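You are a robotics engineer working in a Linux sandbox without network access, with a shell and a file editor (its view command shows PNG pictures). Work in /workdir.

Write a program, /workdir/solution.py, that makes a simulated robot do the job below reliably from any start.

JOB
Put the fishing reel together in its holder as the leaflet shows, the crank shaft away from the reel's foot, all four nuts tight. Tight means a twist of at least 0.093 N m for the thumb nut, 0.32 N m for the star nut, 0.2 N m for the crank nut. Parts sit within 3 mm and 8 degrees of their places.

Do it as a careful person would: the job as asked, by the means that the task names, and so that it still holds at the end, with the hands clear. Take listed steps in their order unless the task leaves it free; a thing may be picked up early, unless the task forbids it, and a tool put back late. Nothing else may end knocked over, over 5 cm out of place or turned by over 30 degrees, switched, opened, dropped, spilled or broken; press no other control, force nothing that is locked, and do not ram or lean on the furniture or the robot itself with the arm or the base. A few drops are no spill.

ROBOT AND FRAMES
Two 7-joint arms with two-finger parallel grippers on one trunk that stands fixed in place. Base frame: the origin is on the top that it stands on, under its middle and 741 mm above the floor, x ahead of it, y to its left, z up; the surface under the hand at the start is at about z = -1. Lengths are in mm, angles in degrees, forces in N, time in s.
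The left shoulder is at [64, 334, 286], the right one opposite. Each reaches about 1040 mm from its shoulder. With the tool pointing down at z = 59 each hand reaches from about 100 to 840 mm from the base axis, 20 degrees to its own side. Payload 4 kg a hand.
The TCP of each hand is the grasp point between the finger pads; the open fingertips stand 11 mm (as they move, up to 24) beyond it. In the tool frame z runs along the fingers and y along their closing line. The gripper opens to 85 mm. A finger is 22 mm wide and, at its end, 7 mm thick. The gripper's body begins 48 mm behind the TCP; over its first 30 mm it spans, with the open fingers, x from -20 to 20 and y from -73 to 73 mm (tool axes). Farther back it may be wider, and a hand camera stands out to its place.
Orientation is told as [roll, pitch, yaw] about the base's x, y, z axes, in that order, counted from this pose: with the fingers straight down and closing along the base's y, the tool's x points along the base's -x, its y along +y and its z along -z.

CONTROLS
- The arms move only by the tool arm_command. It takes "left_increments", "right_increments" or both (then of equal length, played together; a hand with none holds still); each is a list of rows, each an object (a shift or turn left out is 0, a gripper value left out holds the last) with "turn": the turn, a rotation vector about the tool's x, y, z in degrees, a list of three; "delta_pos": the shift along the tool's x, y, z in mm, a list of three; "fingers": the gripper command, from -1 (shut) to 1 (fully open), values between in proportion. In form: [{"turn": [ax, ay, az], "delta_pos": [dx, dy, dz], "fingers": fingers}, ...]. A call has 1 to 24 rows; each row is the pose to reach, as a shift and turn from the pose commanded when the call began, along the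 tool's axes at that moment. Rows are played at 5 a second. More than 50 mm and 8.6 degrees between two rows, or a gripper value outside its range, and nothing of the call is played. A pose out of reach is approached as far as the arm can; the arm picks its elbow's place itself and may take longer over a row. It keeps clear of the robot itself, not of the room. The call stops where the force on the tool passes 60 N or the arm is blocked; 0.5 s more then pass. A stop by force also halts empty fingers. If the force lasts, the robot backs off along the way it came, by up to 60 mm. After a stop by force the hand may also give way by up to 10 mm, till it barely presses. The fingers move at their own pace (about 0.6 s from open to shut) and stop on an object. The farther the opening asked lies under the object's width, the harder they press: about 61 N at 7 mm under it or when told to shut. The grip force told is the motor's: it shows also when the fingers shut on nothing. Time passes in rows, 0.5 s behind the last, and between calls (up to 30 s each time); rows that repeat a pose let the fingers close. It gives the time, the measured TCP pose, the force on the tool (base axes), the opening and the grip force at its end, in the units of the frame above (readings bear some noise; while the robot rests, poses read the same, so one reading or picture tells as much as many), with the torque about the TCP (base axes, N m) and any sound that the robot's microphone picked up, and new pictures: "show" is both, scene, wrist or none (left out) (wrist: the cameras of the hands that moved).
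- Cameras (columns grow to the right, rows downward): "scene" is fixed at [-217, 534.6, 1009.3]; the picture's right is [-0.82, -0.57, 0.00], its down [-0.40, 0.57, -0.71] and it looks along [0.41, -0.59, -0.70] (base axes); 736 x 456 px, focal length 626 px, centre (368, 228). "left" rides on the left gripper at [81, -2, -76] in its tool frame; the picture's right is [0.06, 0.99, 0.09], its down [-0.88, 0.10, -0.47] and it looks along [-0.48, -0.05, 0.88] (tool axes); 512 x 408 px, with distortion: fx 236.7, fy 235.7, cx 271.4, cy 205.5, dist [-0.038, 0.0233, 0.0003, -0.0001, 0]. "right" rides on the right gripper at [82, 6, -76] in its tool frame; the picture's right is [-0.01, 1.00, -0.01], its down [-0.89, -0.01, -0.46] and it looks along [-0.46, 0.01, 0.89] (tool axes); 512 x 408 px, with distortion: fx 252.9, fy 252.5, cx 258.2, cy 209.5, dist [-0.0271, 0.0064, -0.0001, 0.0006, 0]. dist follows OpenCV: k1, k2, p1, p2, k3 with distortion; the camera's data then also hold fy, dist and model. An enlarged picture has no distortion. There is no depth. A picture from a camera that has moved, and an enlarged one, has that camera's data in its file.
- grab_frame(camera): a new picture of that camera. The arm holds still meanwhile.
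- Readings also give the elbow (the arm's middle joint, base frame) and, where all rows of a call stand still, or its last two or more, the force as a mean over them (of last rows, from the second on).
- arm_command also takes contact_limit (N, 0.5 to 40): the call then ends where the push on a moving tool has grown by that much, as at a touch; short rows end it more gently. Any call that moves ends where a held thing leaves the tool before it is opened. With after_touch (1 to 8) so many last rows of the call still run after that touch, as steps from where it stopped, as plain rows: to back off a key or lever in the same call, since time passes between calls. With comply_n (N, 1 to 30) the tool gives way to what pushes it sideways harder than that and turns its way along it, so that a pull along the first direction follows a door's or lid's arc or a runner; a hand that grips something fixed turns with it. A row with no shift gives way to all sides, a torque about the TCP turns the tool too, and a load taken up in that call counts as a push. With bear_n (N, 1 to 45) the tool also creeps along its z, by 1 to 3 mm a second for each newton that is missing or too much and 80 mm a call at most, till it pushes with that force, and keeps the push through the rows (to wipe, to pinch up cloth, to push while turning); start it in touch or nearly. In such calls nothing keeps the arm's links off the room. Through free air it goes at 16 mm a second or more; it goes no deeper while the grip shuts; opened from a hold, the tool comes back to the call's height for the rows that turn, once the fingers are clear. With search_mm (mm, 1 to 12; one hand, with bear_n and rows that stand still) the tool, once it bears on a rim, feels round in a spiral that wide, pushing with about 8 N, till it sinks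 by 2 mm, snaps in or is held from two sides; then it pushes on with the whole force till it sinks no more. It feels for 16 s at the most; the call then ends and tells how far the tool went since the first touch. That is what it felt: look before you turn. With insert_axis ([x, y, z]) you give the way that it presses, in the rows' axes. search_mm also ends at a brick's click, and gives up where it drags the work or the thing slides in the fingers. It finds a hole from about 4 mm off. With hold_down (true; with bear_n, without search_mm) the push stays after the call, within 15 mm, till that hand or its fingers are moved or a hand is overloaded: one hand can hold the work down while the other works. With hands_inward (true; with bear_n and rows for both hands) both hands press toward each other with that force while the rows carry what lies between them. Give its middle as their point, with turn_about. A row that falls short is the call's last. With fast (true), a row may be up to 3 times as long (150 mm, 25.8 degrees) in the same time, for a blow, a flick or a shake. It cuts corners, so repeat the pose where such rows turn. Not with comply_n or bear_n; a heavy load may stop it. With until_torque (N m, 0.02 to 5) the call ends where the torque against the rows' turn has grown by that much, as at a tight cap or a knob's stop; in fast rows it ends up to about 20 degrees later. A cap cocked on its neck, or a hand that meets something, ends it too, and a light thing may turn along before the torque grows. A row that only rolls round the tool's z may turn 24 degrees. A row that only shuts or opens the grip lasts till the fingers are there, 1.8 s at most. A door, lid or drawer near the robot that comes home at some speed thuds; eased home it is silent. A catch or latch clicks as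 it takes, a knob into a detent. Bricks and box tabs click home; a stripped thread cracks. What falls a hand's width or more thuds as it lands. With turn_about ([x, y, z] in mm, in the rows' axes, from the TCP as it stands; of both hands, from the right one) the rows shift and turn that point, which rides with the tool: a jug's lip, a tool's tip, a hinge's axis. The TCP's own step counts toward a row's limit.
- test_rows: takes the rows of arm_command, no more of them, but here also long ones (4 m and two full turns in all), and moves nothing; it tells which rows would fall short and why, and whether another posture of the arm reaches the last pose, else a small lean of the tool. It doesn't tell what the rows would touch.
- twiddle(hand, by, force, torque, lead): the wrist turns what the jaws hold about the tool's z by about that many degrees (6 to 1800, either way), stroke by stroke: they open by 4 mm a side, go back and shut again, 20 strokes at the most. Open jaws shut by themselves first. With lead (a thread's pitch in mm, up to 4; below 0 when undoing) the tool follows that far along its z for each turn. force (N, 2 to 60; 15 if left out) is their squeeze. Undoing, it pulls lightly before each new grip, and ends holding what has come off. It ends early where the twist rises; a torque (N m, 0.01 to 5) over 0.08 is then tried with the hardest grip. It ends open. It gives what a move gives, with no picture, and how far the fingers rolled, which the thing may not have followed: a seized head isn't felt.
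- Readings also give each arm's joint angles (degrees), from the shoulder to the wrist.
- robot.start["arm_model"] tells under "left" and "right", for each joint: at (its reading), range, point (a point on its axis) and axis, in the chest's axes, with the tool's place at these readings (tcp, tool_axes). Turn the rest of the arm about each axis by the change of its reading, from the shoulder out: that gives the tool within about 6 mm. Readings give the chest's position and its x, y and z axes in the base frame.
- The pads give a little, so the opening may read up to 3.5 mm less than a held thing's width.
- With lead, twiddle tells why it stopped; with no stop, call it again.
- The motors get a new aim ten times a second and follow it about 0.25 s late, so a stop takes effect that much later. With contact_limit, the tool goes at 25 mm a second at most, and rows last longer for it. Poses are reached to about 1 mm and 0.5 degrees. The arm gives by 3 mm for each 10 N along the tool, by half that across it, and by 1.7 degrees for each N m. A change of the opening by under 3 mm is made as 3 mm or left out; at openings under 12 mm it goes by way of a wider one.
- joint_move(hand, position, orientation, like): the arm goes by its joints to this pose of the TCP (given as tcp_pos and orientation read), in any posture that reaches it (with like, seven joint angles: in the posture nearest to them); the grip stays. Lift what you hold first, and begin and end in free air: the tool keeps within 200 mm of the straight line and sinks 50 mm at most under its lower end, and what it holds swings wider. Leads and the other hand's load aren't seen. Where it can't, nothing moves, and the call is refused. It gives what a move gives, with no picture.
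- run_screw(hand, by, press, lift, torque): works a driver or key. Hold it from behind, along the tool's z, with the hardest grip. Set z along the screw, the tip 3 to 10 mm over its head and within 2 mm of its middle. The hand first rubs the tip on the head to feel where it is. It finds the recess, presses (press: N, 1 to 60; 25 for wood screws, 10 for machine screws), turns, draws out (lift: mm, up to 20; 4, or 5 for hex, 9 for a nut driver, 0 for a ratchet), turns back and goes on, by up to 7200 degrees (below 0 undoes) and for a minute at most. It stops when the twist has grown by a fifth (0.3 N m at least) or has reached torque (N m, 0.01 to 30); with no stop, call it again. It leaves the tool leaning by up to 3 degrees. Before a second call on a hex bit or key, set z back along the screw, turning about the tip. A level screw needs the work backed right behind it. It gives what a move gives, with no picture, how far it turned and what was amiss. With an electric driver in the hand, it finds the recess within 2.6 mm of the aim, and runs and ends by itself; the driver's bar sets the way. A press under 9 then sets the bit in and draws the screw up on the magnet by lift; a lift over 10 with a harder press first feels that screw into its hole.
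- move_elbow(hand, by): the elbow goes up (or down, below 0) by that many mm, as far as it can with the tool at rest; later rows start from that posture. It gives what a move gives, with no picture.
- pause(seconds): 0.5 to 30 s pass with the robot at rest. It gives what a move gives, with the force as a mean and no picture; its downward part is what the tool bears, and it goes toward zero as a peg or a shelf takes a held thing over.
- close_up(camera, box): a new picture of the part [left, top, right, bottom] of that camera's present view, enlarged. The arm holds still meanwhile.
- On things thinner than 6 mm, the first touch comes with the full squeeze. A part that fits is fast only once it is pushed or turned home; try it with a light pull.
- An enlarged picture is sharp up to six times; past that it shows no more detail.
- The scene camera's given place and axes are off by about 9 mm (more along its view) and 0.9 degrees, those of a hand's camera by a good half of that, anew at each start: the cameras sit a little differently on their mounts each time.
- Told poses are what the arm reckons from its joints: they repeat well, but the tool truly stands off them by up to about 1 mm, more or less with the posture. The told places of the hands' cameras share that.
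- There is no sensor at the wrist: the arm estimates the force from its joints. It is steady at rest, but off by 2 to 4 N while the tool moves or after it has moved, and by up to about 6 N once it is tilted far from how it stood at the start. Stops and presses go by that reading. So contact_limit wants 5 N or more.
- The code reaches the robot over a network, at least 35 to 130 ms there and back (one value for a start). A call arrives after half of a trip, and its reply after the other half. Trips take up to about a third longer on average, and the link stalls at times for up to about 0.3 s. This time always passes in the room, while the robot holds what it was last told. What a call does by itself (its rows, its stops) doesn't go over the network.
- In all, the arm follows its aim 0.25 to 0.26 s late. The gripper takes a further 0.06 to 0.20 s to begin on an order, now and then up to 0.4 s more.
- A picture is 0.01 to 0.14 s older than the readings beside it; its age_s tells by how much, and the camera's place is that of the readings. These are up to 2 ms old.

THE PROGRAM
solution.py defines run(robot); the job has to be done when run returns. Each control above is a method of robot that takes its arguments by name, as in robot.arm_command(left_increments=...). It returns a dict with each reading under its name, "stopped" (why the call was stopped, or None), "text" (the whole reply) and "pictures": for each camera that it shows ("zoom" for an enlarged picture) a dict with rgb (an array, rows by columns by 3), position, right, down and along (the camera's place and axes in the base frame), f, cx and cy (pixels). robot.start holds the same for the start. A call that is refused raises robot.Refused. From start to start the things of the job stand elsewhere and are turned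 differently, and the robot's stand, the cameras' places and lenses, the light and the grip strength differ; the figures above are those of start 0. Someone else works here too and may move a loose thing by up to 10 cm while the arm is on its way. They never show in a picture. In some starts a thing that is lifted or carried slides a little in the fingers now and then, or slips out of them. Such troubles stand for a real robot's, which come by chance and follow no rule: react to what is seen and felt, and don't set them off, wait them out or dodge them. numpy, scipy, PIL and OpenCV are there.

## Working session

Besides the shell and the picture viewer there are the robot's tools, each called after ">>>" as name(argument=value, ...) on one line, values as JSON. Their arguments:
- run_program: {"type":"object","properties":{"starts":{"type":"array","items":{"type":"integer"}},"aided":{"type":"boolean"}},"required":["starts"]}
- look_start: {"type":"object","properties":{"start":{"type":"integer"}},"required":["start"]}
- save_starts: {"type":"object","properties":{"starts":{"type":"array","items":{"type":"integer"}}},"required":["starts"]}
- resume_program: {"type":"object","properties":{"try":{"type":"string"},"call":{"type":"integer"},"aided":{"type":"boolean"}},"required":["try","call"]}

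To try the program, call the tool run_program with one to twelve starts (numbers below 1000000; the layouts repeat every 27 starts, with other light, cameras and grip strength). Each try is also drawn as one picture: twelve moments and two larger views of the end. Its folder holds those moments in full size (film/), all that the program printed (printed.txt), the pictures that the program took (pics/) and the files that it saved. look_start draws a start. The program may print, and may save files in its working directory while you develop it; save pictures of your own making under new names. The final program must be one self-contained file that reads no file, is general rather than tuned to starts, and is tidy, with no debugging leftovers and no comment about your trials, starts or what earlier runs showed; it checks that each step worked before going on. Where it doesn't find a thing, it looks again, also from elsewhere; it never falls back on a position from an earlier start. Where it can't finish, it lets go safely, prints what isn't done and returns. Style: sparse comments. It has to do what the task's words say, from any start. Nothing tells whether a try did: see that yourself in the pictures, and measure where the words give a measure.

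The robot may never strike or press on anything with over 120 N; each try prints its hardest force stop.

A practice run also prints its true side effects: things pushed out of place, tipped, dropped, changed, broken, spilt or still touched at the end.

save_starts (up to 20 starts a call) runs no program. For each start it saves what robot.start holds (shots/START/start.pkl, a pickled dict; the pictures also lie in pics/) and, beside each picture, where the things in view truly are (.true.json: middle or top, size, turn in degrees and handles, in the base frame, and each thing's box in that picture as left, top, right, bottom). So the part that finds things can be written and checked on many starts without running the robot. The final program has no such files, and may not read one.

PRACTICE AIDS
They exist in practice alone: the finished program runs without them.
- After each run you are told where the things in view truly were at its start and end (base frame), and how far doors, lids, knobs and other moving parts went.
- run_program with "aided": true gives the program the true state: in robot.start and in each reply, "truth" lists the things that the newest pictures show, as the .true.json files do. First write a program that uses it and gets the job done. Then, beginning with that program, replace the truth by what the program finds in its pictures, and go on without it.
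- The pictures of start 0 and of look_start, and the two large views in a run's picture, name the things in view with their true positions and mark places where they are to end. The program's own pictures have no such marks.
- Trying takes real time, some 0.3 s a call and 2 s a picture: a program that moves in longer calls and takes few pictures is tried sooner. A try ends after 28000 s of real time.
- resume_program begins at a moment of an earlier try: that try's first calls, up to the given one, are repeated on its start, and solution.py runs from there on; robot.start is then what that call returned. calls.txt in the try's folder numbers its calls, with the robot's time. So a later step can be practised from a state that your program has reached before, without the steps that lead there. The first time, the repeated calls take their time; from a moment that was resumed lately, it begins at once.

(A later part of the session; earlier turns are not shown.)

```bash
cd /workdir; cat $(ls -d runs/* | tail -1)/printed.txt | sed "s/right joints allow a turn about the tool's z of//"
```

```text
move 7.1 [329.3, -260.2, 250.4] [-0.2, 0.0, 89.9] F [-0.5, 0.9, 0.5] [0.02, 0.01, 0.04] w 85.1 q [51.3, -1.3, 36.7, 118.9, 1.0, 62.0, -105.2] None [":[70.0, -280.0]"]
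pause 8.2 [329.7, -260.4, 250.1] [-0.1, 0.1, 89.9] F [-0.4, 0.6, -0.3] [0.05, 0.06, 0.05] w 85.1 q [51.3, -1.2, 36.8, 118.8, 0.9, 62.0, -105.1] None ['left_mean force:[1.05, 0.16, 1.37]', 'right_mean force:[-0.38, 0.63, -0.28]']
pause 9.3 [329.7, -260.4, 250.1] [-0.1, 0.1, 89.9] F [-0.4, 0.6, -0.3] [0.06, 0.07, 0.06] w 85.1 q [51.3, -1.2, 36.8, 118.8, 0.9, 62.0, -105.1] None ['left_mean force:[1.06, 0.13, 1.39]', 'right_mean force:[-0.41, 0.6, -0.28]']
pause 10.4 [329.7, -260.4, 250.1] [-0.1, 0.1, 89.9] F [-0.4, 0.6, -0.2] [0.06, 0.06, 0.05] w 85.1 q [51.3, -1.2, 36.8, 118.8, 0.9, 62.0, -105.1] None ['left_mean force:[1.06, 0.13, 1.42]', 'right_mean force:[-0.41, 0.59, -0.27]']
pause 11.5 [329.7, -260.4, 250.1] [-0.1, 0.1, 89.9] F [-0.4, 0.6, -0.3] [0.06, 0.06, 0.06] w 85.1 q [51.3, -1.2, 36.8, 118.8, 0.9, 62.0, -105.1] None ['left_mean force:[1.05, 0.12, 1.39]', 'right_mean force:[-0.4, 0.6, -0.26]']
[0.3, 0, 0] 12.3 [329.7, -260.4, 250.1] [-0.1, 0.1, 89.9] F [-0.4, 0.6, -0.3] [0.05, 0.05, 0.07] w 85.1 q [51.3, -1.2, 36.8, 118.8, 0.9, 62.0, -105.1] None [":[70.0, -280.0]"]
  pause 13.9 [329.7, -260.4, 250.1] [-0.1, 0.1, 89.9] F [-0.4, 0.6, -0.3] [0.06, 0.06, 0.06] w 85.1 q [51.3, -1.2, 36.8, 118.8, 0.9, 62.0, -105.1] None ['left_mean force:[1.05, 0.12, 1.44]', 'right_mean force:[-0.41, 0.6, -0.26]']
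[0.3, 0, 0] 14.7 [329.7, -260.4, 250.1] [-0.1, 0.1, 89.9] F [-0.4, 0.7, -0.2] [0.03, 0.05, 0.07] w 85.1 q [51.3, -1.2, 36.8, 118.8, 0.9, 62.0, -105.1] None [":[70.0, -280.0]"]
  pause 16.3 [329.7, -260.4, 250.1] [-0.1, 0.1, 89.9] F [-0.4, 0.7, -0.3] [0.04, 0.06, 0.06] w 85.1 q [51.3, -1.2, 36.8, 118.8, 0.9, 62.0, -105.1] None ['left_mean force:[1.0, 0.14, 1.45]', 'right_mean force:[-0.42, 0.64, -0.25]']
[-0.3, 0, 0] 17.1 [329.7, -260.4, 250.1] [-0.1, 0.1, 89.9] F [-0.4, 0.7, -0.3] [0.03, 0.04, 0.07] w 85.1 q [51.3, -1.2, 36.8, 118.8, 0.9, 62.0, -105.1] None [":[70.0, -280.0]"]
  pause 18.7 [329.7, -260.4, 250.1] [-0.1, 0.1, 89.9] F [-0.5, 0.7, -0.2] [0.03, 0.04, 0.06] w 85.1 q [51.3, -1.2, 36.8, 118.8, 0.9, 62.0, -105.1] None ['left_mean force:[0.98, 0.11, 1.47]', 'right_mean force:[-0.43, 0.66, -0.24]']
[0, 0.2, 0] 19.5 [329.7, -260.4, 250.1] [-0.1, 0.1, 89.9] F [-0.4, 0.7, -0.2] [0.04, 0.06, 0.07] w 85.1 q [51.3, -1.2, 36.8, 118.8, 0.9, 62.0, -105.1] None [":[70.0, -280.0]"]
  pause 21.1 [329.7, -260.4, 250.1] [-0.1, 0.1, 89.9] F [-0.4, 0.7, -0.3] [0.03, 0.06, 0.06] w 85.1 q [51.3, -1.2, 36.8, 118.8, 0.9, 62.0, -105.1] None ['left_mean force:[0.94, 0.13, 1.45]', 'right_mean force:[-0.42, 0.68, -0.25]']
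[0, 0.2, 0] 21.9 [329.7, -260.4, 250.1] [-0.1, 0.1, 89.9] F [-0.4, 0.7, -0.2] [0.03, 0.05, 0.06] w 85.1 q [51.3, -1.2, 36.8, 118.8, 0.9, 62.0, -105.1] None [":[70.0, -280.0]"]
  pause 23.4 [329.7, -260.4, 250.1] [-0.1, 0.1, 89.9] F [-0.4, 0.6, -0.3] [0.04, 0.05, 0.06] w 85.1 q [51.3, -1.2, 36.8, 118.8, 0.9, 62.0, -105.1] None ['left_mean force:[0.91, 0.1, 1.44]', 'right_mean force:[-0.41, 0.67, -0.25]']
[0, -0.5, 0] 24.3 [329.7, -260.4, 250.1] [-0.1, 0.1, 89.9] F [-0.4, 0.6, -0.2] [0.05, 0.05, 0.07] w 85.1 q [51.3, -1.2, 36.8, 118.8, 0.9, 62.0, -105.1] None [":[70.0, -280.0]"]
  pause 25.8 [329.7, -260.4, 250.1] [-0.1, 0.1, 89.9] F [-0.4, 0.7, -0.3] [0.04, 0.05, 0.06] w 85.1 q [51.3, -1.2, 36.8, 118.8, 0.9, 62.0, -105.1] None ['left_mean force:[0.87, 0.12, 1.5]', 'right_mean force:[-0.41, 0.67, -0.26]']
[0, 0, 5] 26.7 [329.8, -260.3, 244.7] [-0.1, 0.1, 89.8] F [0.5, 0.1, 0.0] [0.16, 0.17, 0.12] w 85.1 q [51.1, -0.6, 36.9, 119.5, 0.6, 61.0, -104.6] None [":[70.0, -280.0]"]
  pause 28.3 [329.8, -260.3, 245.0] [-0.1, 0.1, 89.9] F [0.5, 0.1, 0.1] [0.15, 0.18, 0.12] w 85.1 q [51.1, -0.7, 36.9, 119.5, 0.6, 61.0, -104.7] None ['left_mean force:[0.8, 0.13, 1.53]', 'right_mean force:[0.48, 0.11, 0.06]']
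[0, 0, 20] 29.1 [330.4, -261.1, 225.3] [0.0, 0.1, 89.8] F [0.5, 0.4, -0.4] [-0.02, 0.19, 0.06] w 85.1 q [50.2, 1.4, 37.3, 121.9, -0.9, 56.9, -102.6] None [":[70.0, -270.0]"]
  pause 30.7 [330.2, -260.7, 225.6] [-0.1, 0.1, 89.9] F [0.5, 0.4, -0.5] [0.01, 0.19, 0.04] w 85.1 q [50.2, 1.3, 37.2, 122.0, -0.8, 56.9, -102.7] None ['left_mean force:[0.79, 0.08, 1.54]', 'right_mean force:[0.54, 0.43, -0.52]']
[0, 0, -25] 31.5 [329.9, -260.6, 250.5] [-0.2, 0.1, 89.9] F [-0.3, 0.7, -0.2] [0.08, 0.06, 0.02] w 85.1 q [50.7, -1.2, 36.2, 118.8, 1.0, 62.0, -105.1] None [":[70.0, -280.0]"]
  pause 33.1 [329.8, -260.8, 250.0] [-0.1, 0.1, 89.9] F [-0.4, 0.5, -0.1] [0.09, 0.04, 0.03] w 85.1 q [50.7, -1.1, 36.2, 118.8, 0.9, 62.0, -105.0] None ['left_mean force:[0.77, 0.08, 1.54]', 'right_mean force:[-0.43, 0.47, -0.05]']
f0 34.8 [329.8, -260.8, 250.0] [-0.1, 0.1, 89.9] F [-0.4, 0.4, 0.0] [0.1, 0.03, 0.03] w 42.5 q [50.7, -1.1, 36.2, 118.8, 0.9, 62.0, -105.0] None ['left_mean force:[0.78, 0.05, 1.52]', 'right_mean force:[-0.42, 0.48, -0.05]', ":[70.0, -280.0]"]
f-0.5 35.8 [329.8, -260.8, 250.0] [-0.1, 0.1, 89.9] F [-0.4, 0.5, 0.0] [0.1, 0.04, 0.02] w 21.6 q [50.7, -1.1, 36.2, 118.8, 0.9, 62.0, -105.0] None ['left_mean force:[0.78, 0.07, 1.5]', 'right_mean force:[-0.42, 0.47, -0.05]', ":[70.0, -280.0]"]
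f-0.7 36.8 [329.8, -260.8, 250.0] [-0.1, 0.1, 89.9] F [-0.4, 0.5, -0.1] [0.09, 0.04, 0.02] w 12.4 q [50.7, -1.1, 36.2, 118.8, 0.9, 62.0, -105.0] None ['left_mean force:[0.81, 0.07, 1.49]', 'right_mean force:[-0.43, 0.47, -0.04]', ":[70.0, -280.0]"]
f-0.75 38.1 [329.8, -260.8, 250.0] [-0.1, 0.1, 89.9] F [-0.5, 0.5, 0.0] [0.1, 0.02, 0.02] w 10.4 q [50.7, -1.1, 36.2, 118.8, 0.9, 62.0, -105.0] None ['left_mean force:[0.81, 0.07, 1.52]', 'right_mean force:[-0.43, 0.46, -0.03]', ":[70.0, -280.0]"]
f-1 39.1 [329.8, -260.8, 250.0] [-0.1, 0.1, 89.9] F [-0.4, 0.5, 0.0] [0.1, 0.02, 0.02] w 0.0 q [50.7, -1.1, 36.2, 118.8, 0.9, 62.0, -105.0] None ['left_mean force:[0.8, 0.07, 1.53]', 'right_mean force:[-0.43, 0.46, -0.03]', ":[70.0, -280.0]"]
f-0.8 40.6 [329.8, -260.8, 250.0] [-0.1, 0.1, 89.9] F [-0.4, 0.4, 0.0] [0.11, 0.05, 0.03] w 7.9 q [50.7, -1.1, 36.2, 118.8, 0.9, 62.0, -105.0] None ['left_mean force:[0.78, 0.05, 1.55]', 'right_mean force:[-0.43, 0.46, -0.04]', ":[70.0, -280.0]"]
[250, 0, 250] 43.6 [249.2, 0.4, 250.8] [-0.2, 0.0, -179.9] F [1.2, 2.0, -0.2] [-0.2, 0.29, -0.05] w 7.9 q [72.1, 13.1, 15.1, 102.7, -3.9, 64.6, -55.7] None [":[160.0, -240.0]"]
[150, -150, 250] 45.4 [150.8, -150.6, 250.0] [0.1, 0.0, -159.9] F [0.2, 0.2, 0.2] [0.05, 0.17, 0.04] w 7.9 q [77.2, -11.6, 11.5, 127.6, 2.7, 63.8, -47.1] None [":[140.0, -290.0]"]
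[250, -330, 250] 47.0 [248.5, -330.5, 250.3] [-0.3, -0.1, 179.8] F [-0.1, 2.0, -0.7] [-0.28, 0.06, 0.05] w 7.9 q [62.0, -22.5, 43.2, 129.7, 16.1, 67.8, -27.4] None [":[170.0, -180.0]"]
[200, -600, 250] 49.8 [200.8, -600.0, 251.2] [0.1, 0.1, 100.3] F [0.1, 1.3, -0.4] [-0.15, 0.06, -0.08] w 7.9 q [42.9, -22.8, 86.0, 115.6, 24.8, 68.0, -46.7] None [":[150.0, -280.0]"]
[500, -450, 300] 52.7 [500.3, -450.9, 300.2] [0.2, 0.2, 149.9] F [0.0, 1.1, -0.6] [-0.11, 0.04, 0.01] w 7.9 q [120.9, -36.3, 105.8, 83.7, 35.1, 85.9, -44.4] None [":[150.0, -240.0]"]
[330, -260, 250] 55.3 [332.2, -259.2, 250.5] [-0.2, 0.2, 179.9] F [0.7, 0.9, 1.0] [-0.08, 0.1, 0.05] w 7.9 q [112.2, -22.7, 77.8, 119.1, 24.0, 67.6, -45.1] None [":[160.0, -280.0]"]
jm 61.1 [330.3, -260.7, 250.5] [0.2, 0.2, -179.9] F [0.1, 1.1, 0.0] [-0.04, 0.22, -0.01] w 7.9 q [24.3, -0.2, 9.9, 118.0, 0.3, 62.1, -14.4] None []
2.602144956588745
{'stopped': None, 'text': 'right hand would fall short: row 1 (row 1: joint 4 at its end (1 is at the shoulder); short by 143.0 mm and 0.0 degrees; no clear posture reaches the last pose from here)', 'right hand would fall short': 'row 1 (row 1: joint 4 at its end (1 is at the shoulder); short by 143.0 mm and 0.0 degrees; no clear posture reaches the last pose from here)', 'truth': [{'name': 'spacer pillar', 'centre': [417.0, -141.0, 19.0], 'size': [12.0, 12.0, 40.0], 'yaw': -127.0, 'tilt': 0, 'foot_top_z': [-1.0, 39.0]}, {'name': 'spacer pillar', 'centre': [163.0, -73.0, 19.0], 'size': [12.0, 12.0, 40.0], 'yaw': 52.0, 'tilt': 0, 'foot_top_z': [-1.0, 39.0]}, {'name': 'spacer pillar', 'centre': [248.0, -303.0, 35.0], 'size': [12.0, 12.0, 40.0], 'yaw': 94.0, 'tilt': 0, 'foot_top_z': [15.0, 55.0]}, {'name': 'line spool', 'centre': [486.0, -168.0, 34.0], 'size': [56.0, 56.0, 70.0], 'yaw': 42.0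, 'tilt': 0, 'foot_top_z': [-1.0, 69.0]}, {'name': 'bridge plate', 'centre': [163.0, 57.0, 31.0], 'size': [94.0, 94.0, 64.0], 'yaw': 72.0, 'tilt': 0, 'foot_top_z': [-1.0, 63.0]}, {'name': 'small gear', 'centre': [390.0, -410.0, 5.0], 'size': [13.0, 13.0, 12.0], 'yaw': 11.0, 'tilt': 0, 'foot_top_z': [-1.0, 11.0]}, {'name': 'large gear', 'centre': [459.0, -372.0, 3.0], 'size': [33.0, 33.0, 9.0], 'yaw': -25.0, 'tilt': 0, 'foot_top_z': [-1.0, 8.0]}, {'name': 'drag collar', 'centre': [426.0, -182.0, 8.0], 'size': [26.0, 26.0, 19.0], 'yaw': 129.0, 'tilt': 0, 'foot_top_z': [-1.0, 18.0]}, {'name': 'gear cover', 'centre': [197.0, -419.0, 12.0], 'size': [94.0, 94.0, 27.0], 'yaw': -9.0, 'tilt': 0, 'foot_top_z': [-1.0, 26.0]}, {'name': 'double crank', 'centre': [183.0, -286.0, 14.0], 'size': [103.0, 18.0, 31.0], 'yaw': 91.0, 'tilt': 0, 'foot_top_z': [-1.0, 30.0]}, {'name': 'thumb nut', 'centre': [258.0, -153.0, 6.0], 'size': [18.0, 18.0, 14.0], 'yaw': 73.0, 'tilt': 0, 'foot_top_z': [-1.0, 13.0]}, {'name': 'thumb nut', 'centre': [311.0, -131.0, 6.0], 'size': [18.0, 18.0, 14.0], 'yaw': -134.0, 'tilt': 0, 'foot_top_z': [-1.0, 13.0]}, {'name': 'star nut', 'centre': [347.0, -467.0, 5.0], 'size': [48.0, 42.0, 12.0], 'yaw': -44.0, 'tilt': 0, 'foot_top_z': [-1.0, 11.0]}, {'name': 'crank nut', 'centre': [421.0, -512.0, 7.0], 'size': [20.0, 20.0, 17.0], 'yaw': -19.0, 'tilt': 0, 'foot_top_z': [-1.0, 16.0]}, {'name': 'reel frame', 'centre': [322.0, -261.0, 63.0], 'size': [94.0, 104.0, 96.0], 'yaw': -90.0, 'tilt': 0, 'foot_top_z': [15.0, 111.0]}, {'name': 'spool block', 'centre': [427.0, -18.0, 12.0], 'size': [150.0, 70.0, 26.0], 'yaw': -103.0, 'tilt': 0, 'foot_top_z': [-1.0, 25.0]}], 'pictures': {}}
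{'stopped': None, 'text': 'every row is in reach', 'every row is in reach': '', 'truth': [{'name': 'spacer pillar', 'centre': [417.0, -141.0, 19.0], 'size': [12.0, 12.0, 40.0], 'yaw': -127.0, 'tilt': 0, 'foot_top_z': [-1.0, 39.0]}, {'name': 'spacer pillar', 'centre': [163.0, -73.0, 19.0], 'size': [12.0, 12.0, 40.0], 'yaw': 52.0, 'tilt': 0, 'foot_top_z': [-1.0, 39.0]}, {'name': 'spacer pillar', 'centre': [248.0, -303.0, 35.0], 'size': [12.0, 12.0, 40.0], 'yaw': 94.0, 'tilt': 0, 'foot_top_z': [15.0, 55.0]}, {'name': 'line spool', 'centre': [486.0, -168.0, 34.0], 'size': [56.0, 56.0, 70.0], 'yaw': 42.0, 'tilt': 0, 'foot_top_z': [-1.0, 69.0]}, {'name': 'bridge plate', 'centre': [163.0, 57.0, 31.0], 'size': [94.0, 94.0, 64.0], 'yaw': 72.0, 'tilt': 0, 'foot_top_z': [-1.0, 63.0]}, {'name': 'small gear', 'centre': [390.0, -410.0, 5.0], 'size': [13.0, 13.0, 12.0], 'yaw': 11.0, 'tilt': 0, 'foot_top_z': [-1.0, 11.0]}, {'name': 'large gear', 'centre': [459.0, -372.0, 3.0], 'size': [33.0, 33.0, 9.0], 'yaw': -25.0, 'tilt': 0, 'foot_top_z': [-1.0, 8.0]}, {'name': 'drag collar', 'centre': [426.0, -182.0, 8.0], 'size': [26.0, 26.0, 19.0], 'yaw': 129.0, 'tilt': 0, 'foot_top_z': [-1.0, 18.0]}, {'name': 'gear cover', 'centre': [197.0, -419.0, 12.0], 'size': [94.0, 94.0, 27.0], 'yaw': -9.0, 'tilt': 0, 'foot_top_z': [-1.0, 26.0]}, {'name': 'double crank', 'centre': [183.0, -286.0, 14.0], 'size': [103.0, 18.0, 31.0], 'yaw': 91.0, 'tilt': 0, 'foot_top_z': [-1.0, 30.0]}, {'name': 'thumb nut', 'centre': [258.0, -153.0, 6.0], 'size': [18.0, 18.0, 14.0], 'yaw': 73.0, 'tilt': 0, 'foot_top_z': [-1.0, 13.0]}, {'name': 'thumb nut', 'centre': [311.0, -131.0, 6.0], 'size': [18.0, 18.0, 14.0], 'yaw': -134.0, 'tilt': 0, 'foot_top_z': [-1.0, 13.0]}, {'name': 'star nut', 'centre': [347.0, -467.0, 5.0], 'size':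 [48.0, 42.0, 12.0], 'yaw': -44.0, 'tilt': 0, 'foot_top_z': [-1.0, 11.0]}, {'name': 'crank nut', 'centre': [421.0, -512.0, 7.0], 'size': [20.0, 20.0, 17.0], 'yaw': -19.0, 'tilt': 0, 'foot_top_z': [-1.0, 16.0]}, {'name': 'reel frame', 'centre': [322.0, -261.0, 63.0], 'size': [94.0, 104.0, 96.0], 'yaw': -90.0, 'tilt': 0, 'foot_top_z': [15.0, 111.0]}, {'name': 'spool block', 'centre': [427.0, -18.0, 12.0], 'size': [150.0, 70.0, 26.0], 'yaw': -103.0, 'tilt': 0, 'foot_top_z': [-1.0, 25.0]}], 'pictures': {}}
{'stopped': None, 'text': "right hand would fall short: row 4 (row 4: the arm would meet the robot's body; short by 35.0 mm and 0.0 degrees; no clear posture reaches the last pose from here)", 'right hand would fall short': "row 4 (row 4: the arm would meet the robot's body; short by 35.0 mm and 0.0 degrees; no clear posture reaches the last pose from here)", 'truth': [{'name': 'spacer pillar', 'centre': [417.0, -141.0, 19.0], 'size': [12.0, 12.0, 40.0], 'yaw': -127.0, 'tilt': 0, 'foot_top_z': [-1.0, 39.0]}, {'name': 'spacer pillar', 'centre': [163.0, -73.0, 19.0], 'size': [12.0, 12.0, 40.0], 'yaw': 52.0, 'tilt': 0, 'foot_top_z': [-1.0, 39.0]}, {'name': 'spacer pillar', 'centre': [248.0, -303.0, 35.0], 'size': [12.0, 12.0, 40.0], 'yaw': 94.0, 'tilt': 0, 'foot_top_z': [15.0, 55.0]}, {'name': 'line spool', 'centre': [486.0, -168.0, 34.0], 'size': [56.0, 56.0, 70.0], 'yaw': 42.0, 'tilt': 0, 'foot_top_z': [-1.0, 69.0]}, {'name': 'bridge plate', 'centre': [163.0, 57.0, 31.0], 'size': [94.0, 94.0, 64.0], 'yaw': 72.0, 'tilt': 0, 'foot_top_z': [-1.0, 63.0]}, {'name': 'small gear', 'centre': [390.0, -410.0, 5.0], 'size': [13.0, 13.0, 12.0], 'yaw': 11.0, 'tilt': 0, 'foot_top_z': [-1.0, 11.0]}, {'name': 'large gear', 'centre': [459.0, -372.0, 3.0], 'size': [33.0, 33.0, 9.0], 'yaw': -25.0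, 'tilt': 0, 'foot_top_z': [-1.0, 8.0]}, {'name': 'drag collar', 'centre': [426.0, -182.0, 8.0], 'size': [26.0, 26.0, 19.0], 'yaw': 129.0, 'tilt': 0, 'foot_top_z': [-1.0, 18.0]}, {'name': 'gear cover', 'centre': [197.0, -419.0, 12.0], 'size': [94.0, 94.0, 27.0], 'yaw': -9.0, 'tilt': 0, 'foot_top_z': [-1.0, 26.0]}, {'name': 'double crank', 'centre': [183.0, -286.0, 14.0], 'size': [103.0, 18.0, 31.0], 'yaw': 91.0, 'tilt': 0, 'foot_top_z': [-1.0, 30.0]}, {'name': 'thumb nut', 'centre': [258.0, -153.0, 6.0], 'size': [18.0, 18.0, 14.0], 'yaw': 73.0, 'tilt': 0, 'foot_top_z': [-1.0, 13.0]}, {'name': 'thumb nut', 'centre': [311.0, -131.0, 6.0], 'size': [18.0, 18.0, 14.0], 'yaw': -134.0, 'tilt': 0, 'foot_top_z': [-1.0, 13.0]}, {'name': 'star nut', 'centre': [347.0, -467.0, 5.0], 'size': [48.0, 42.0, 12.0], 'yaw': -44.0, 'tilt': 0, 'foot_top_z': [-1.0, 11.0]}, {'name': 'crank nut', 'centre': [421.0, -512.0, 7.0], 'size': [20.0, 20.0, 17.0], 'yaw': -19.0, 'tilt': 0, 'foot_top_z': [-1.0, 16.0]}, {'name': 'reel frame', 'centre': [322.0, -261.0, 63.0], 'size': [94.0, 104.0, 96.0], 'yaw': -90.0, 'tilt': 0, 'foot_top_z': [15.0, 111.0]}, {'name': 'spool block', 'centre': [427.0, -18.0, 12.0], 'size': [150.0, 70.0, 26.0], 'yaw': -103.0, 'tilt': 0, 'foot_top_z': [-1.0, 25.0]}], 'pictures': {}}
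8.112097024917603
```

```bash
cd /workdir
cat > dev/base1.py <<'E'
import numpy as np, cv2, time, pickle
from scipy.spatial.transform import Rotation
LOG=open('log.txt','w')
def log(*a): print(*a,file=LOG,flush=True)
def pose(p=(0,0,0),turn=(0,0,0)):
    T=np.eye(4); T[:3,:3]=Rotation.from_rotvec(turn,degrees=True).as_matrix(); T[:3,3]=p; return T
def rz(a): return pose(turn=(0,0,a))
def ry(a): return pose(turn=(0,a,0))
inv=np.linalg.inv
DOWN=ry(180)
def tool(p,yaw,tilt=0): return pose(p)@rz(yaw)@ry(tilt)@DOWN
def rotvec(T): return Rotation.from_matrix(T[:3,:3]).as_rotvec(degrees=True)
def wrap(a): return (a+180)%360-180
class Arm:
    def __init__(s,robot,name):
        s.robot=robot; s.name=name; s.side=1 if name=='left' else -1
        s.base=np.array([60.,330.*s.side]); s.read(robot.start); s.cmd=s.T.copy()
        c=robot.start['pictures'][name]; s.lens=c
        C=np.eye(4); C[:3]=np.c_[c['right'],c['down'],c['along'],c['position']]; s.mount=inv(s.T)@C
    def read(s,r):
        s.r=r; T=np.eye(4); T[:3,:3]=Rotation.from_euler('xyz',r[s.name+'_orientation'],degrees=True).as_matrix(); T[:3,3]=r[s.name+'_tcp_pos']
        s.T=T@DOWN; s.F=np.array(r[s.name+'_wrist_force']); s.q=r[s.name+'_joint angles']; s.width=r[s.name+'_width']
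        return r
    def play(s,poses,width=None,**kw):
        for i in range(0,len(poses),24):
            rows=[]
            for P in poses[i:i+24]:
                D=inv(s.cmd)@P; rows.append(dict(delta_pos=D[:3,3].tolist(),turn=rotvec(D).tolist()))
                if width is not None: rows[-1]['fingers']=width/42.5-1
            r=s.read(s.robot.arm_command(**{s.name+'_increments':rows},**kw)); s.cmd=P
            if r['stopped']: log('STOP',r['stopped']); s.cmd=s.T.copy(); break
        return r
    def split(s,T):
        z=T[:3,2]; ax=np.cross([0,0,-1],z); n=np.linalg.norm(ax)
        lean=ax/max(n,1e-9)*np.degrees(np.arctan2(n,-z[2]))
        Y=pose(turn=-lean)@T@DOWN; yaw=np.degrees(np.arctan2(Y[1,0],Y[0,0]))
        w=T[:2,3]-309*z[:2]-s.base; az=np.degrees(np.arctan2(w[1],w[0]))
        return np.r_[T[:3,3],lean,az+180+wrap(yaw-az-180)]
    def go(s,T,width=None,hold=0,step=45,**kw):
        a,b=s.split(s.cmd),s.split(T); d=b-a
        n=int(max(1,np.ceil(np.linalg.norm(d[:3])/step),np.ceil((np.linalg.norm(d[3:6])*.5+np.linalg.norm(d[3:]))/8.3)))
        P=[a+d*k/n for k in range(1,n+1)]+[b]*hold
        r=s.play([pose(v[:3],v[3:6])@rz(v[6])@DOWN for v in P],width,**kw)
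        e=inv(s.T)@T
        if np.linalg.norm(e[:3,3])>4 or np.linalg.norm(rotvec(e))>2: log('short',T[:3,3],np.round(e[:3,3]),np.round(rotvec(e)),s.q,r['text'][-300:]); s.cmd=s.T.copy()
        return r
    def shot(s,P,radius):
        c=s.lens; x,y,z=(inv(s.T@s.mount)@np.r_[P,1])[:3]
        u,v=c['cx']+c['f']*x/z,c['cy']+c['f']*y/z
        h=int(np.clip(radius*c['f']/z,34,204)); w=int(h*512/408)
        u=int(np.clip(u,w,512-w)); v=int(np.clip(v,h,408-h))
        p=s.robot.close_up(camera=s.name,box=[u-w,v-h,u+w,v+h])['pictures']['zoom']
        p.update(arm=s.name,T=s.T.copy(),width=s.width,q=s.q,mount=s.mount); return p
E
cat dev/base1.py > solution.py; cat >> solution.py <<'E'
def run(robot):
    L,R=Arm(robot,'left'),Arm(robot,'right'); T=robot.start['truth']; out=[]
    def park(a): a.go(tool([300,560*a.side,380],180+45*a.side))
    def keep(tag,p): p['tag']=tag; out.append(p)
    fr=[t for t in T if t['name']=='reel frame'][0]; zt=fr['foot_top_z'][0]-16
    C=np.array(fr['centre'])-5*np.array([np.cos(np.radians(fr['yaw']+90)),np.sin(np.radians(fr['yaw']+90)),0])
    for a in (L,R): a.go(pose([0,0,380-a.T[2,3]])@a.T); park(a)
    for a in (R,L):
        az=np.degrees(np.arctan2(*(C[:2]-a.base)[::-1]))
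        a.go(tool([C[0],C[1],zt+300],az+45))
        for rel,h,dx,dy,tilt in ((45,150,0,0,0),(135,150,0,0,0),(225,150,0,0,0),(315,150,0,0,0),(270,230,0,0,0),(270,150,50,0,0),(270,150,-50,30,0),(180,160,0,0,20),(90,160,0,0,-25)):
            a.go(tool([C[0]+dx,C[1]+dy,zt+h],az+rel,tilt),hold=3)
            keep('reel frame',a.shot(C-[0,0,8],68))
        a.go(tool([200,-100*a.side,zt+200],90*-a.side+10*-a.side,0),hold=2)
        for w in (85,60,35,18,8,0):
            a.play([a.cmd],w); a.play([a.cmd])
            for sg in ((1,-1) if w>20 else (0,)):
                keep('finger',a.shot((a.T@[0,sg*w/2,5,1])[:3],24))
        a.play([a.cmd],85)
        seen=set()
        for t in T:
            P=np.array(t['centre'])
            if t['name'] in seen or t['name'] in ('reel frame','leaflet') or (P[1]>-60)!=(a is R): continue
            seen.add(t['name'])
            az=np.degrees(np.arctan2(*(P[:2]-a.base)[::-1])); top=max(t['foot_top_z'][1]+25,zt+62)
            rad=np.linalg.norm(t['size'])*.52
            a.go(tool([P[0],P[1],zt+180],az+60))
            for rel,tilt in ((60,0),(180,0),(300,0),(270,25)):
                a.go(tool([P[0],P[1],top+(15 if tilt else 0)],az+rel,tilt),hold=3); keep(t['name'],a.shot(P,rad)); out[-1]['truth']=t
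            a.go(tool([P[0],P[1],zt+180],az+270))
        a.go(tool([C[0],C[1],zt+300],180)); park(a)
    # the mast, the bases and the other hand
    R.go(tool([330,-60,260],180,-25),hold=2); keep('mast',R.shot([0,0,100],200))
    R.go(tool([380,-250,330],90,-45),hold=2)
    for y,w in ((180,85),(270,85),(270,15),(180,15)):
        L.go(tool([380,120,150],y),w,hold=2); keep('hand',R.shot([380,120,250],170)); out[-1]['other']=L.T
    keep('base',L.shot([60,330,150],220))
    L.go(tool([250,120,250],225,-25),85,hold=2); keep('mast',L.shot([0,0,100],200))
    pickle.dump(dict(pics=out,truth=T),open('geo.pkl','wb'))
E
```

```text
(no output)
```

>>> run_program(starts=[9,17], aided=true)

```text
start 9: the program ran to its end; ended at 404 s after 240 calls; force stops 0; side effects: none; picture: runs/007_start9/film.png
truly, at the start (base frame, mm): spacer pillar middle [443.0, -89.0, 12.0], turned -162.0 degrees; spacer pillar middle [482.0, 56.0, 12.0], turned -97.0 degrees; spacer pillar middle [489.0, 239.0, 12.0], turned 121.0 degrees; line spool middle [450.0, -203.0, 27.0], turned 140.0 degrees; bridge plate middle [381.0, 344.0, 24.0], turned -16.0 degrees; small gear middle [219.0, 198.0, -2.0], turned 77.0 degrees; large gear middle [120.0, -236.0, -3.0], turned -59.0 degrees; drag collar middle [194.0, -106.0, 2.0], turned -24.0 degrees; gear cover middle [391.0, -369.0, 6.0], turned -75.0 degrees; double crank middle [257.0, -171.0, 8.0], turned 47.0 degrees; thumb nut middle [525.0, 54.0, -1.0], turned 83.0 degrees; thumb nut middle [261.0, 92.0, -1.0], turned 82.0 degrees; star nut middle [459.0, 9.0, -2.0], turned 88.0 degrees; crank nut middle [343.0, 96.0, 1.0], turned -64.0 degrees; leaflet middle [661.0, 64.0, 125.0], turned -80.0 degrees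; reel frame middle [357.0, -43.0, 56.0], turned -85.0 degrees
truly, at the end (base frame, mm): spacer pillar middle [443.0, -89.0, 12.0], turned -162.0 degrees; spacer pillar middle [482.0, 56.0, 12.0], turned -97.0 degrees; spacer pillar middle [489.0, 239.0, 12.0], turned 121.0 degrees; line spool middle [450.0, -203.0, 27.0], turned 140.0 degrees; bridge plate middle [381.0, 344.0, 24.0], turned -16.0 degrees; small gear middle [219.0, 198.0, -2.0], turned 77.0 degrees; large gear middle [120.0, -236.0, -3.0], turned -59.0 degrees; drag collar middle [194.0, -106.0, 2.0], turned -24.0 degrees; gear cover middle [391.0, -369.0, 6.0], turned -75.0 degrees; double crank middle [257.0, -171.0, 8.0], turned 47.0 degrees; thumb nut middle [525.0, 54.0, -1.0], turned 83.0 degrees; thumb nut middle [261.0, 92.0, -1.0], turned 82.0 degrees; star nut middle [459.0, 9.0, -2.0], turned 88.0 degrees; crank nut middle [343.0, 96.0, 1.0], turned -64.0 degrees; reel frame middle [356.0, -43.0, 56.0], turned -85.0 degrees; spool block middle [417.0, 162.0, 5.0], turned -86.0 degrees

start 17: the program ran to its end; ended at 426 s after 260 calls; force stops 0; side effects: none; picture: runs/007_start17/film.png
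truly, at the start (base frame, mm): spacer pillar middle [441.0, 245.0, 20.0], turned -157.0 degrees; spacer pillar middle [467.0, -83.0, 20.0], turned 126.0 degrees; spacer pillar middle [499.0, -73.0, 20.0], turned 92.0 degrees; line spool middle [157.0, -102.0, 35.0], turned 151.0 degrees; bridge plate middle [132.0, 186.0, 32.0], turned 173.0 degrees; small gear middle [459.0, -402.0, 6.0], turned 128.0 degrees; large gear middle [405.0, -249.0, 4.0], turned 113.0 degrees; drag collar middle [448.0, -325.0, 9.0], turned 11.0 degrees; gear cover middle [268.0, -346.0, 13.0], turned 142.0 degrees; double crank middle [236.0, -224.0, 15.0], turned -136.0 degrees; thumb nut middle [190.0, 64.0, 7.0], turned -11.0 degrees; thumb nut middle [164.0, -202.0, 7.0], turned -53.0 degrees; star nut middle [458.0, 4.0, 6.0], turned -76.0 degrees; crank nut middle [530.0, 186.0, 8.0], turned -155.0 degrees; spool block middle [468.0, 147.0, 13.0], turned -73.0 degrees; reel frame middle [357.0, -64.0, 64.0], turned -92.0 degrees
truly, at the end (base frame, mm): spacer pillar middle [441.0, 245.0, 20.0], turned -157.0 degrees; spacer pillar middle [467.0, -83.0, 20.0], turned 126.0 degrees; spacer pillar middle [499.0, -73.0, 20.0], turned 92.0 degrees; line spool middle [157.0, -102.0, 35.0], turned 151.0 degrees; bridge plate middle [132.0, 186.0, 32.0], turned 173.0 degrees; small gear middle [459.0, -402.0, 6.0], turned 128.0 degrees; large gear middle [405.0, -249.0, 4.0], turned 113.0 degrees; drag collar middle [448.0, -325.0, 9.0], turned 11.0 degrees; gear cover middle [268.0, -346.0, 13.0], turned 142.0 degrees; double crank middle [236.0, -224.0, 15.0], turned -136.0 degrees; thumb nut middle [190.0, 64.0, 7.0], turned -11.0 degrees; thumb nut middle [164.0, -202.0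, 7.0], turned -53.0 degrees; star nut middle [458.0, 4.0, 6.0], turned -76.0 degrees; crank nut middle [530.0, 186.0, 8.0], turned -155.0 degrees; reel frame middle [357.0, -64.0, 64.0], turned -92.0 degrees; spool block middle [468.0, 147.0, 13.0], turned -73.0 degrees
```

```bash
cd /workdir; for d in $(ls -d runs/* | tail -2); do ls -l --time-style=full-iso $d | cut -c24-; cut -c1-250 $d/log.txt | grep -E "^(short|STOP)"; done; ls -l --time-style=full-iso solution.py
```

```text
t     5763 1970-01-01 00:00:00.000000000 +0000 calls.txt
t     4096 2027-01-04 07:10:33.209489542 +0000 film
t  1714959 1970-01-01 00:00:00.000000000 +0000 film.png
t 62411100 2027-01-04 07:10:24.533489225 +0000 geo.pkl
t     5256 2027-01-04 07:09:55.108339491 +0000 log.txt
t    12288 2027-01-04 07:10:24.498822200 +0000 pics
t        0 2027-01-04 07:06:28.125974739 +0000 printed.txt
t     5439 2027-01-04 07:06:27.858952674 +0000 solution.py
short [ 459. -402.  180.] [  30. -129.   -0.] [-0. -0. 59.] [64.1, 73.4, -7.8, 1.7, 7.6, 104.7, 57.8] ight_width: 85.3
short [ 459. -402.   62.] [  25. -126.  114.] [-1.  0. 58.] [64.1, 73.6, -7.7, 2.1, 7.7, 103.8, 59.4] ight_width: 85.3
short [ 459. -402.   62.] [  29. -121.  112.] [ -1.  -1. -60.] [64.0, 73.7, -7.3, 2.3, 7.3, 103.1, 57.7] ight_width: 85.3
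short [ 459. -402.   62.] [  44. -112.  106.] [   1.   -1. -172.] [63.8, 74.6, -4.6, 1.2, 4.5, 102.9, 49.8] ight_width: 85.3
short [ 459. -402.   77.] [  53. -105.   89.] [  30.    9. -135.] [64.1, 74.4, -3.0, 2.2, 3.8, 101.9, 45.6] ight_width: 85.3
short [ 459. -402.  180.] [ 63. -99. -13.] [   0.   -3. -133.] [64.0, 74.9, -1.8, 1.0, 2.8, 102.2, 40.3] ight_width: 85.3
short [ 448. -325.  180.] [54. -7.  1.] [ -0.  -1. 105.] [60.5, 70.3, 31.3, 8.3, -30.6, 102.1, 18.0] ight_width: 85.3
short [ 448. -325.   62.] [ 35. -23.  87.] [-1. -0. 78.] [59.6, 75.3, 44.7, 1.5, -44.4, 102.9, 42.4] ight_width: 85.3
short [ 448. -325.   62.] [ 32. -16.  73.] [ -0.  -1. -35.] [59.9, 76.3, 47.9, 2.0, -47.5, 101.2, 36.0] ight_width: 85.3
short [ 448. -325.   62.] [31.  0. 60.] [   1.   -1. -128.] [60.1, 77.5, 66.0, 1.4, -65.6, 100.5, 8.1] ight_width: 85.3
short [ 448. -325.   77.] [27.  9. 38.] [ 17.  16. -82.] [62.1, 78.0, 74.8, 2.1, -70.8, 99.7, -6.5] ight_width: 85.3
short [ 448. -325.  180.] [ 31.   8. -58.] [ -0.  -4. -76.] [62.1, 77.5, 77.1, 2.3, -73.4, 99.9, -13.8] ight_width: 85.3
short [ 236. -224.   77.] [ 0.  0. -1.] [-0.  2.  2.] [64.0, 61.0, -44.1, 70.7, 60.5, 79.6, -136.1] right_width: 85.3

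t     5311 1970-01-01 00:00:00.000000000 +0000 calls.txt
t     4096 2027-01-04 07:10:28.905489385 +0000 film
t  1639483 1970-01-01 00:00:00.000000000 +0000 film.png
t 57367952 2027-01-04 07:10:15.697488902 +0000 geo.pkl
t     7237 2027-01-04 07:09:47.387013892 +0000 log.txt
t    12288 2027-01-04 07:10:15.594019100 +0000 pics
t        0 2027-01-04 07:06:28.477693248 +0000 printed.txt
t     5439 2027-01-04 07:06:28.214951283 +0000 solution.py
short [381. 344. 172.] [-34. -36.  -0.] [-0.  0. 30.] [61.7, 73.8, 1.9, 1.9, -2.0, 104.0, -87.2]  of reach, approached as far as the arm can: row 20 (row 20: joint 4 at its end (1 is at the shoulder); short by 10.0 mm and 5.0 degrees)
short [381. 344.  81.] [-27. -22.  60.] [-1. -0. 20.] [63.0, 76.1, 10.5, 1.8, -10.0, 101.4, -97.7] ut of reach, approached as far as the arm can: row 2 (row 2: joint 4 at its end (1 is at the shoulder); short by 18.0 mm and 5.0 degrees)
short [381. 344.  81.] [ -6. -25.  41.] [ -0.  -1. -69.] [63.7, 77.7, 27.7, 1.2, -27.5, 100.4, -67.8] ut of reach, approached as far as the arm can: row 5 (row 5: joint 4 at its end (1 is at the shoulder); short by 6.0 mm and 8.0 degrees)
short [381. 344.  81.] [ 14. -13.  28.] [   1.   -1. -132.] [64.4, 78.5, 51.9, 1.2, -51.7, 99.6, -10.6] ht_width: 85.2
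short [381. 344.  96.] [17. -5. 11.] [ 15.  16. -80.] [62.7, 78.8, 60.0, 1.4, -64.7, 99.4, 10.6] ut of reach, approached as far as the arm can: row 4 (row 4: joint 4 at its end (1 is at the shoulder); short by 3.0 mm and 7.0 degrees)
short [381. 344. 172.] [ 21.  -5. -56.] [ -1.  -5. -70.] [63.4, 78.0, 63.6, 2.1, -67.8, 99.7, 22.1] ut of reach, approached as far as the arm can: row 2 (row 2: joint 4 at its end (1 is at the shoulder); short by 5.0 mm and 4.0 degrees)
short [ 120. -236.  172.] [63. 20. -1.] [-0.  0. 48.] [81.5, 41.8, 8.2, 70.6, -5.7, 67.8, 82.8] ]
short [ 120. -236.   54.] [51.  7. 91.] [ 0.  0. 37.] [81.5, 43.3, 5.1, 72.6, -3.6, 64.3, 90.5] ]
short [ 120. -236.   54.] [50.  8. 89.] [ -0.   0. -81.] [81.7, 43.4, 5.4, 72.9, -3.9, 64.0, 89.0] 09]
short [ 120. -236.   54.] [49. 10. 88.] [  0.   0. 161.] [82.1, 43.4, 5.9, 73.0, -4.3, 63.9, 86.7] 05]
short [ 120. -236.   69.] [49. 10. 73.] [  36.    4. -165.] [82.1, 43.4, 5.9, 73.0, -4.3, 63.9, 86.7] 07]
short [ 120. -236.  172.] [ 49.  10. -30.] [  -0.    0. -169.] [82.1, 43.4, 5.9, 73.0, -4.3, 63.9, 86.7] 05]
short [ 391. -369.  172.] [ -3. -62.  -1.] [-1. -0. 37.] [65.2, 74.4, -15.5, 1.2, 15.2, 103.9, 82.5] right_width: 85.2
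short [ 391. -369.   54.] [ -7. -55. 102.] [-1.  0. 32.] [64.9, 75.3, -14.7, 2.2, 14.4, 101.8, 87.5] right_width: 85.2
short [ 391. -369.   54.] [  5. -49.  86.] [ -1.  -1. -75.] [65.2, 76.6, 0.8, 1.3, -0.8, 100.9, 74.5] ight_width: 85.2
short [ 391. -369.   54.] [ 25. -36.  73.] [   1.   -2. -168.] [65.4, 77.4, 21.4, 1.2, -21.1, 100.0, 47.7] ight_width: 85.2
short [ 391. -369.   69.] [ 33. -26.  53.] [  25.   11. -121.] [66.7, 77.5, 31.3, 2.0, -28.5, 99.0, 33.0] ight_width: 85.2
short [ 391. -369.  172.] [ 36. -26. -47.] [  -1.   -4. -116.] [66.8, 77.3, 34.2, 2.0, -31.2, 99.1, 25.3] ight_width: 85.2
-rw-r--r-- 1 agent agent 5439 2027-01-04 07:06:17.670609872 +0000 solution.py
```

```bash
cd /workdir; sed -i 's/(P\[1\]>-60)!=(a is R)/(P[1]>-60)==(a is R)/' solution.py; cat > tmp/sheet.py <<'E'
import numpy as np,cv2
def sheet(ims,fn,cols=4,size=(512,408)):
    ims=[cv2.resize(i,size,interpolation=cv2.INTER_AREA) if i.shape[1::-1]!=size else i for i in ims]
    while len(ims)%cols: ims.append(ims[0]*0)
    cv2.imwrite(fn,np.vstack([np.hstack(ims[i:i+cols]) for i in range(0,len(ims),cols)])[...,::-1])
E
python3 - <<'E'
import pickle,sys,numpy as np; sys.path.insert(0,'tmp')
from sheet import *
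o=pickle.load(open('runs/007_start17/geo.pkl','rb'))['pics']
F=[(255*(p['rgb']/255)**.6).astype('u1') for p in o if p['tag']=='finger']
sheet([F[0],F[1],F[6],F[7],F[15]]+[p['rgb'][::-1,::-1] for p in o if p['tag'] in('mast','hand','base')],'tmp/a.png',size=(420,335))
E
```

```text
(no output)
```

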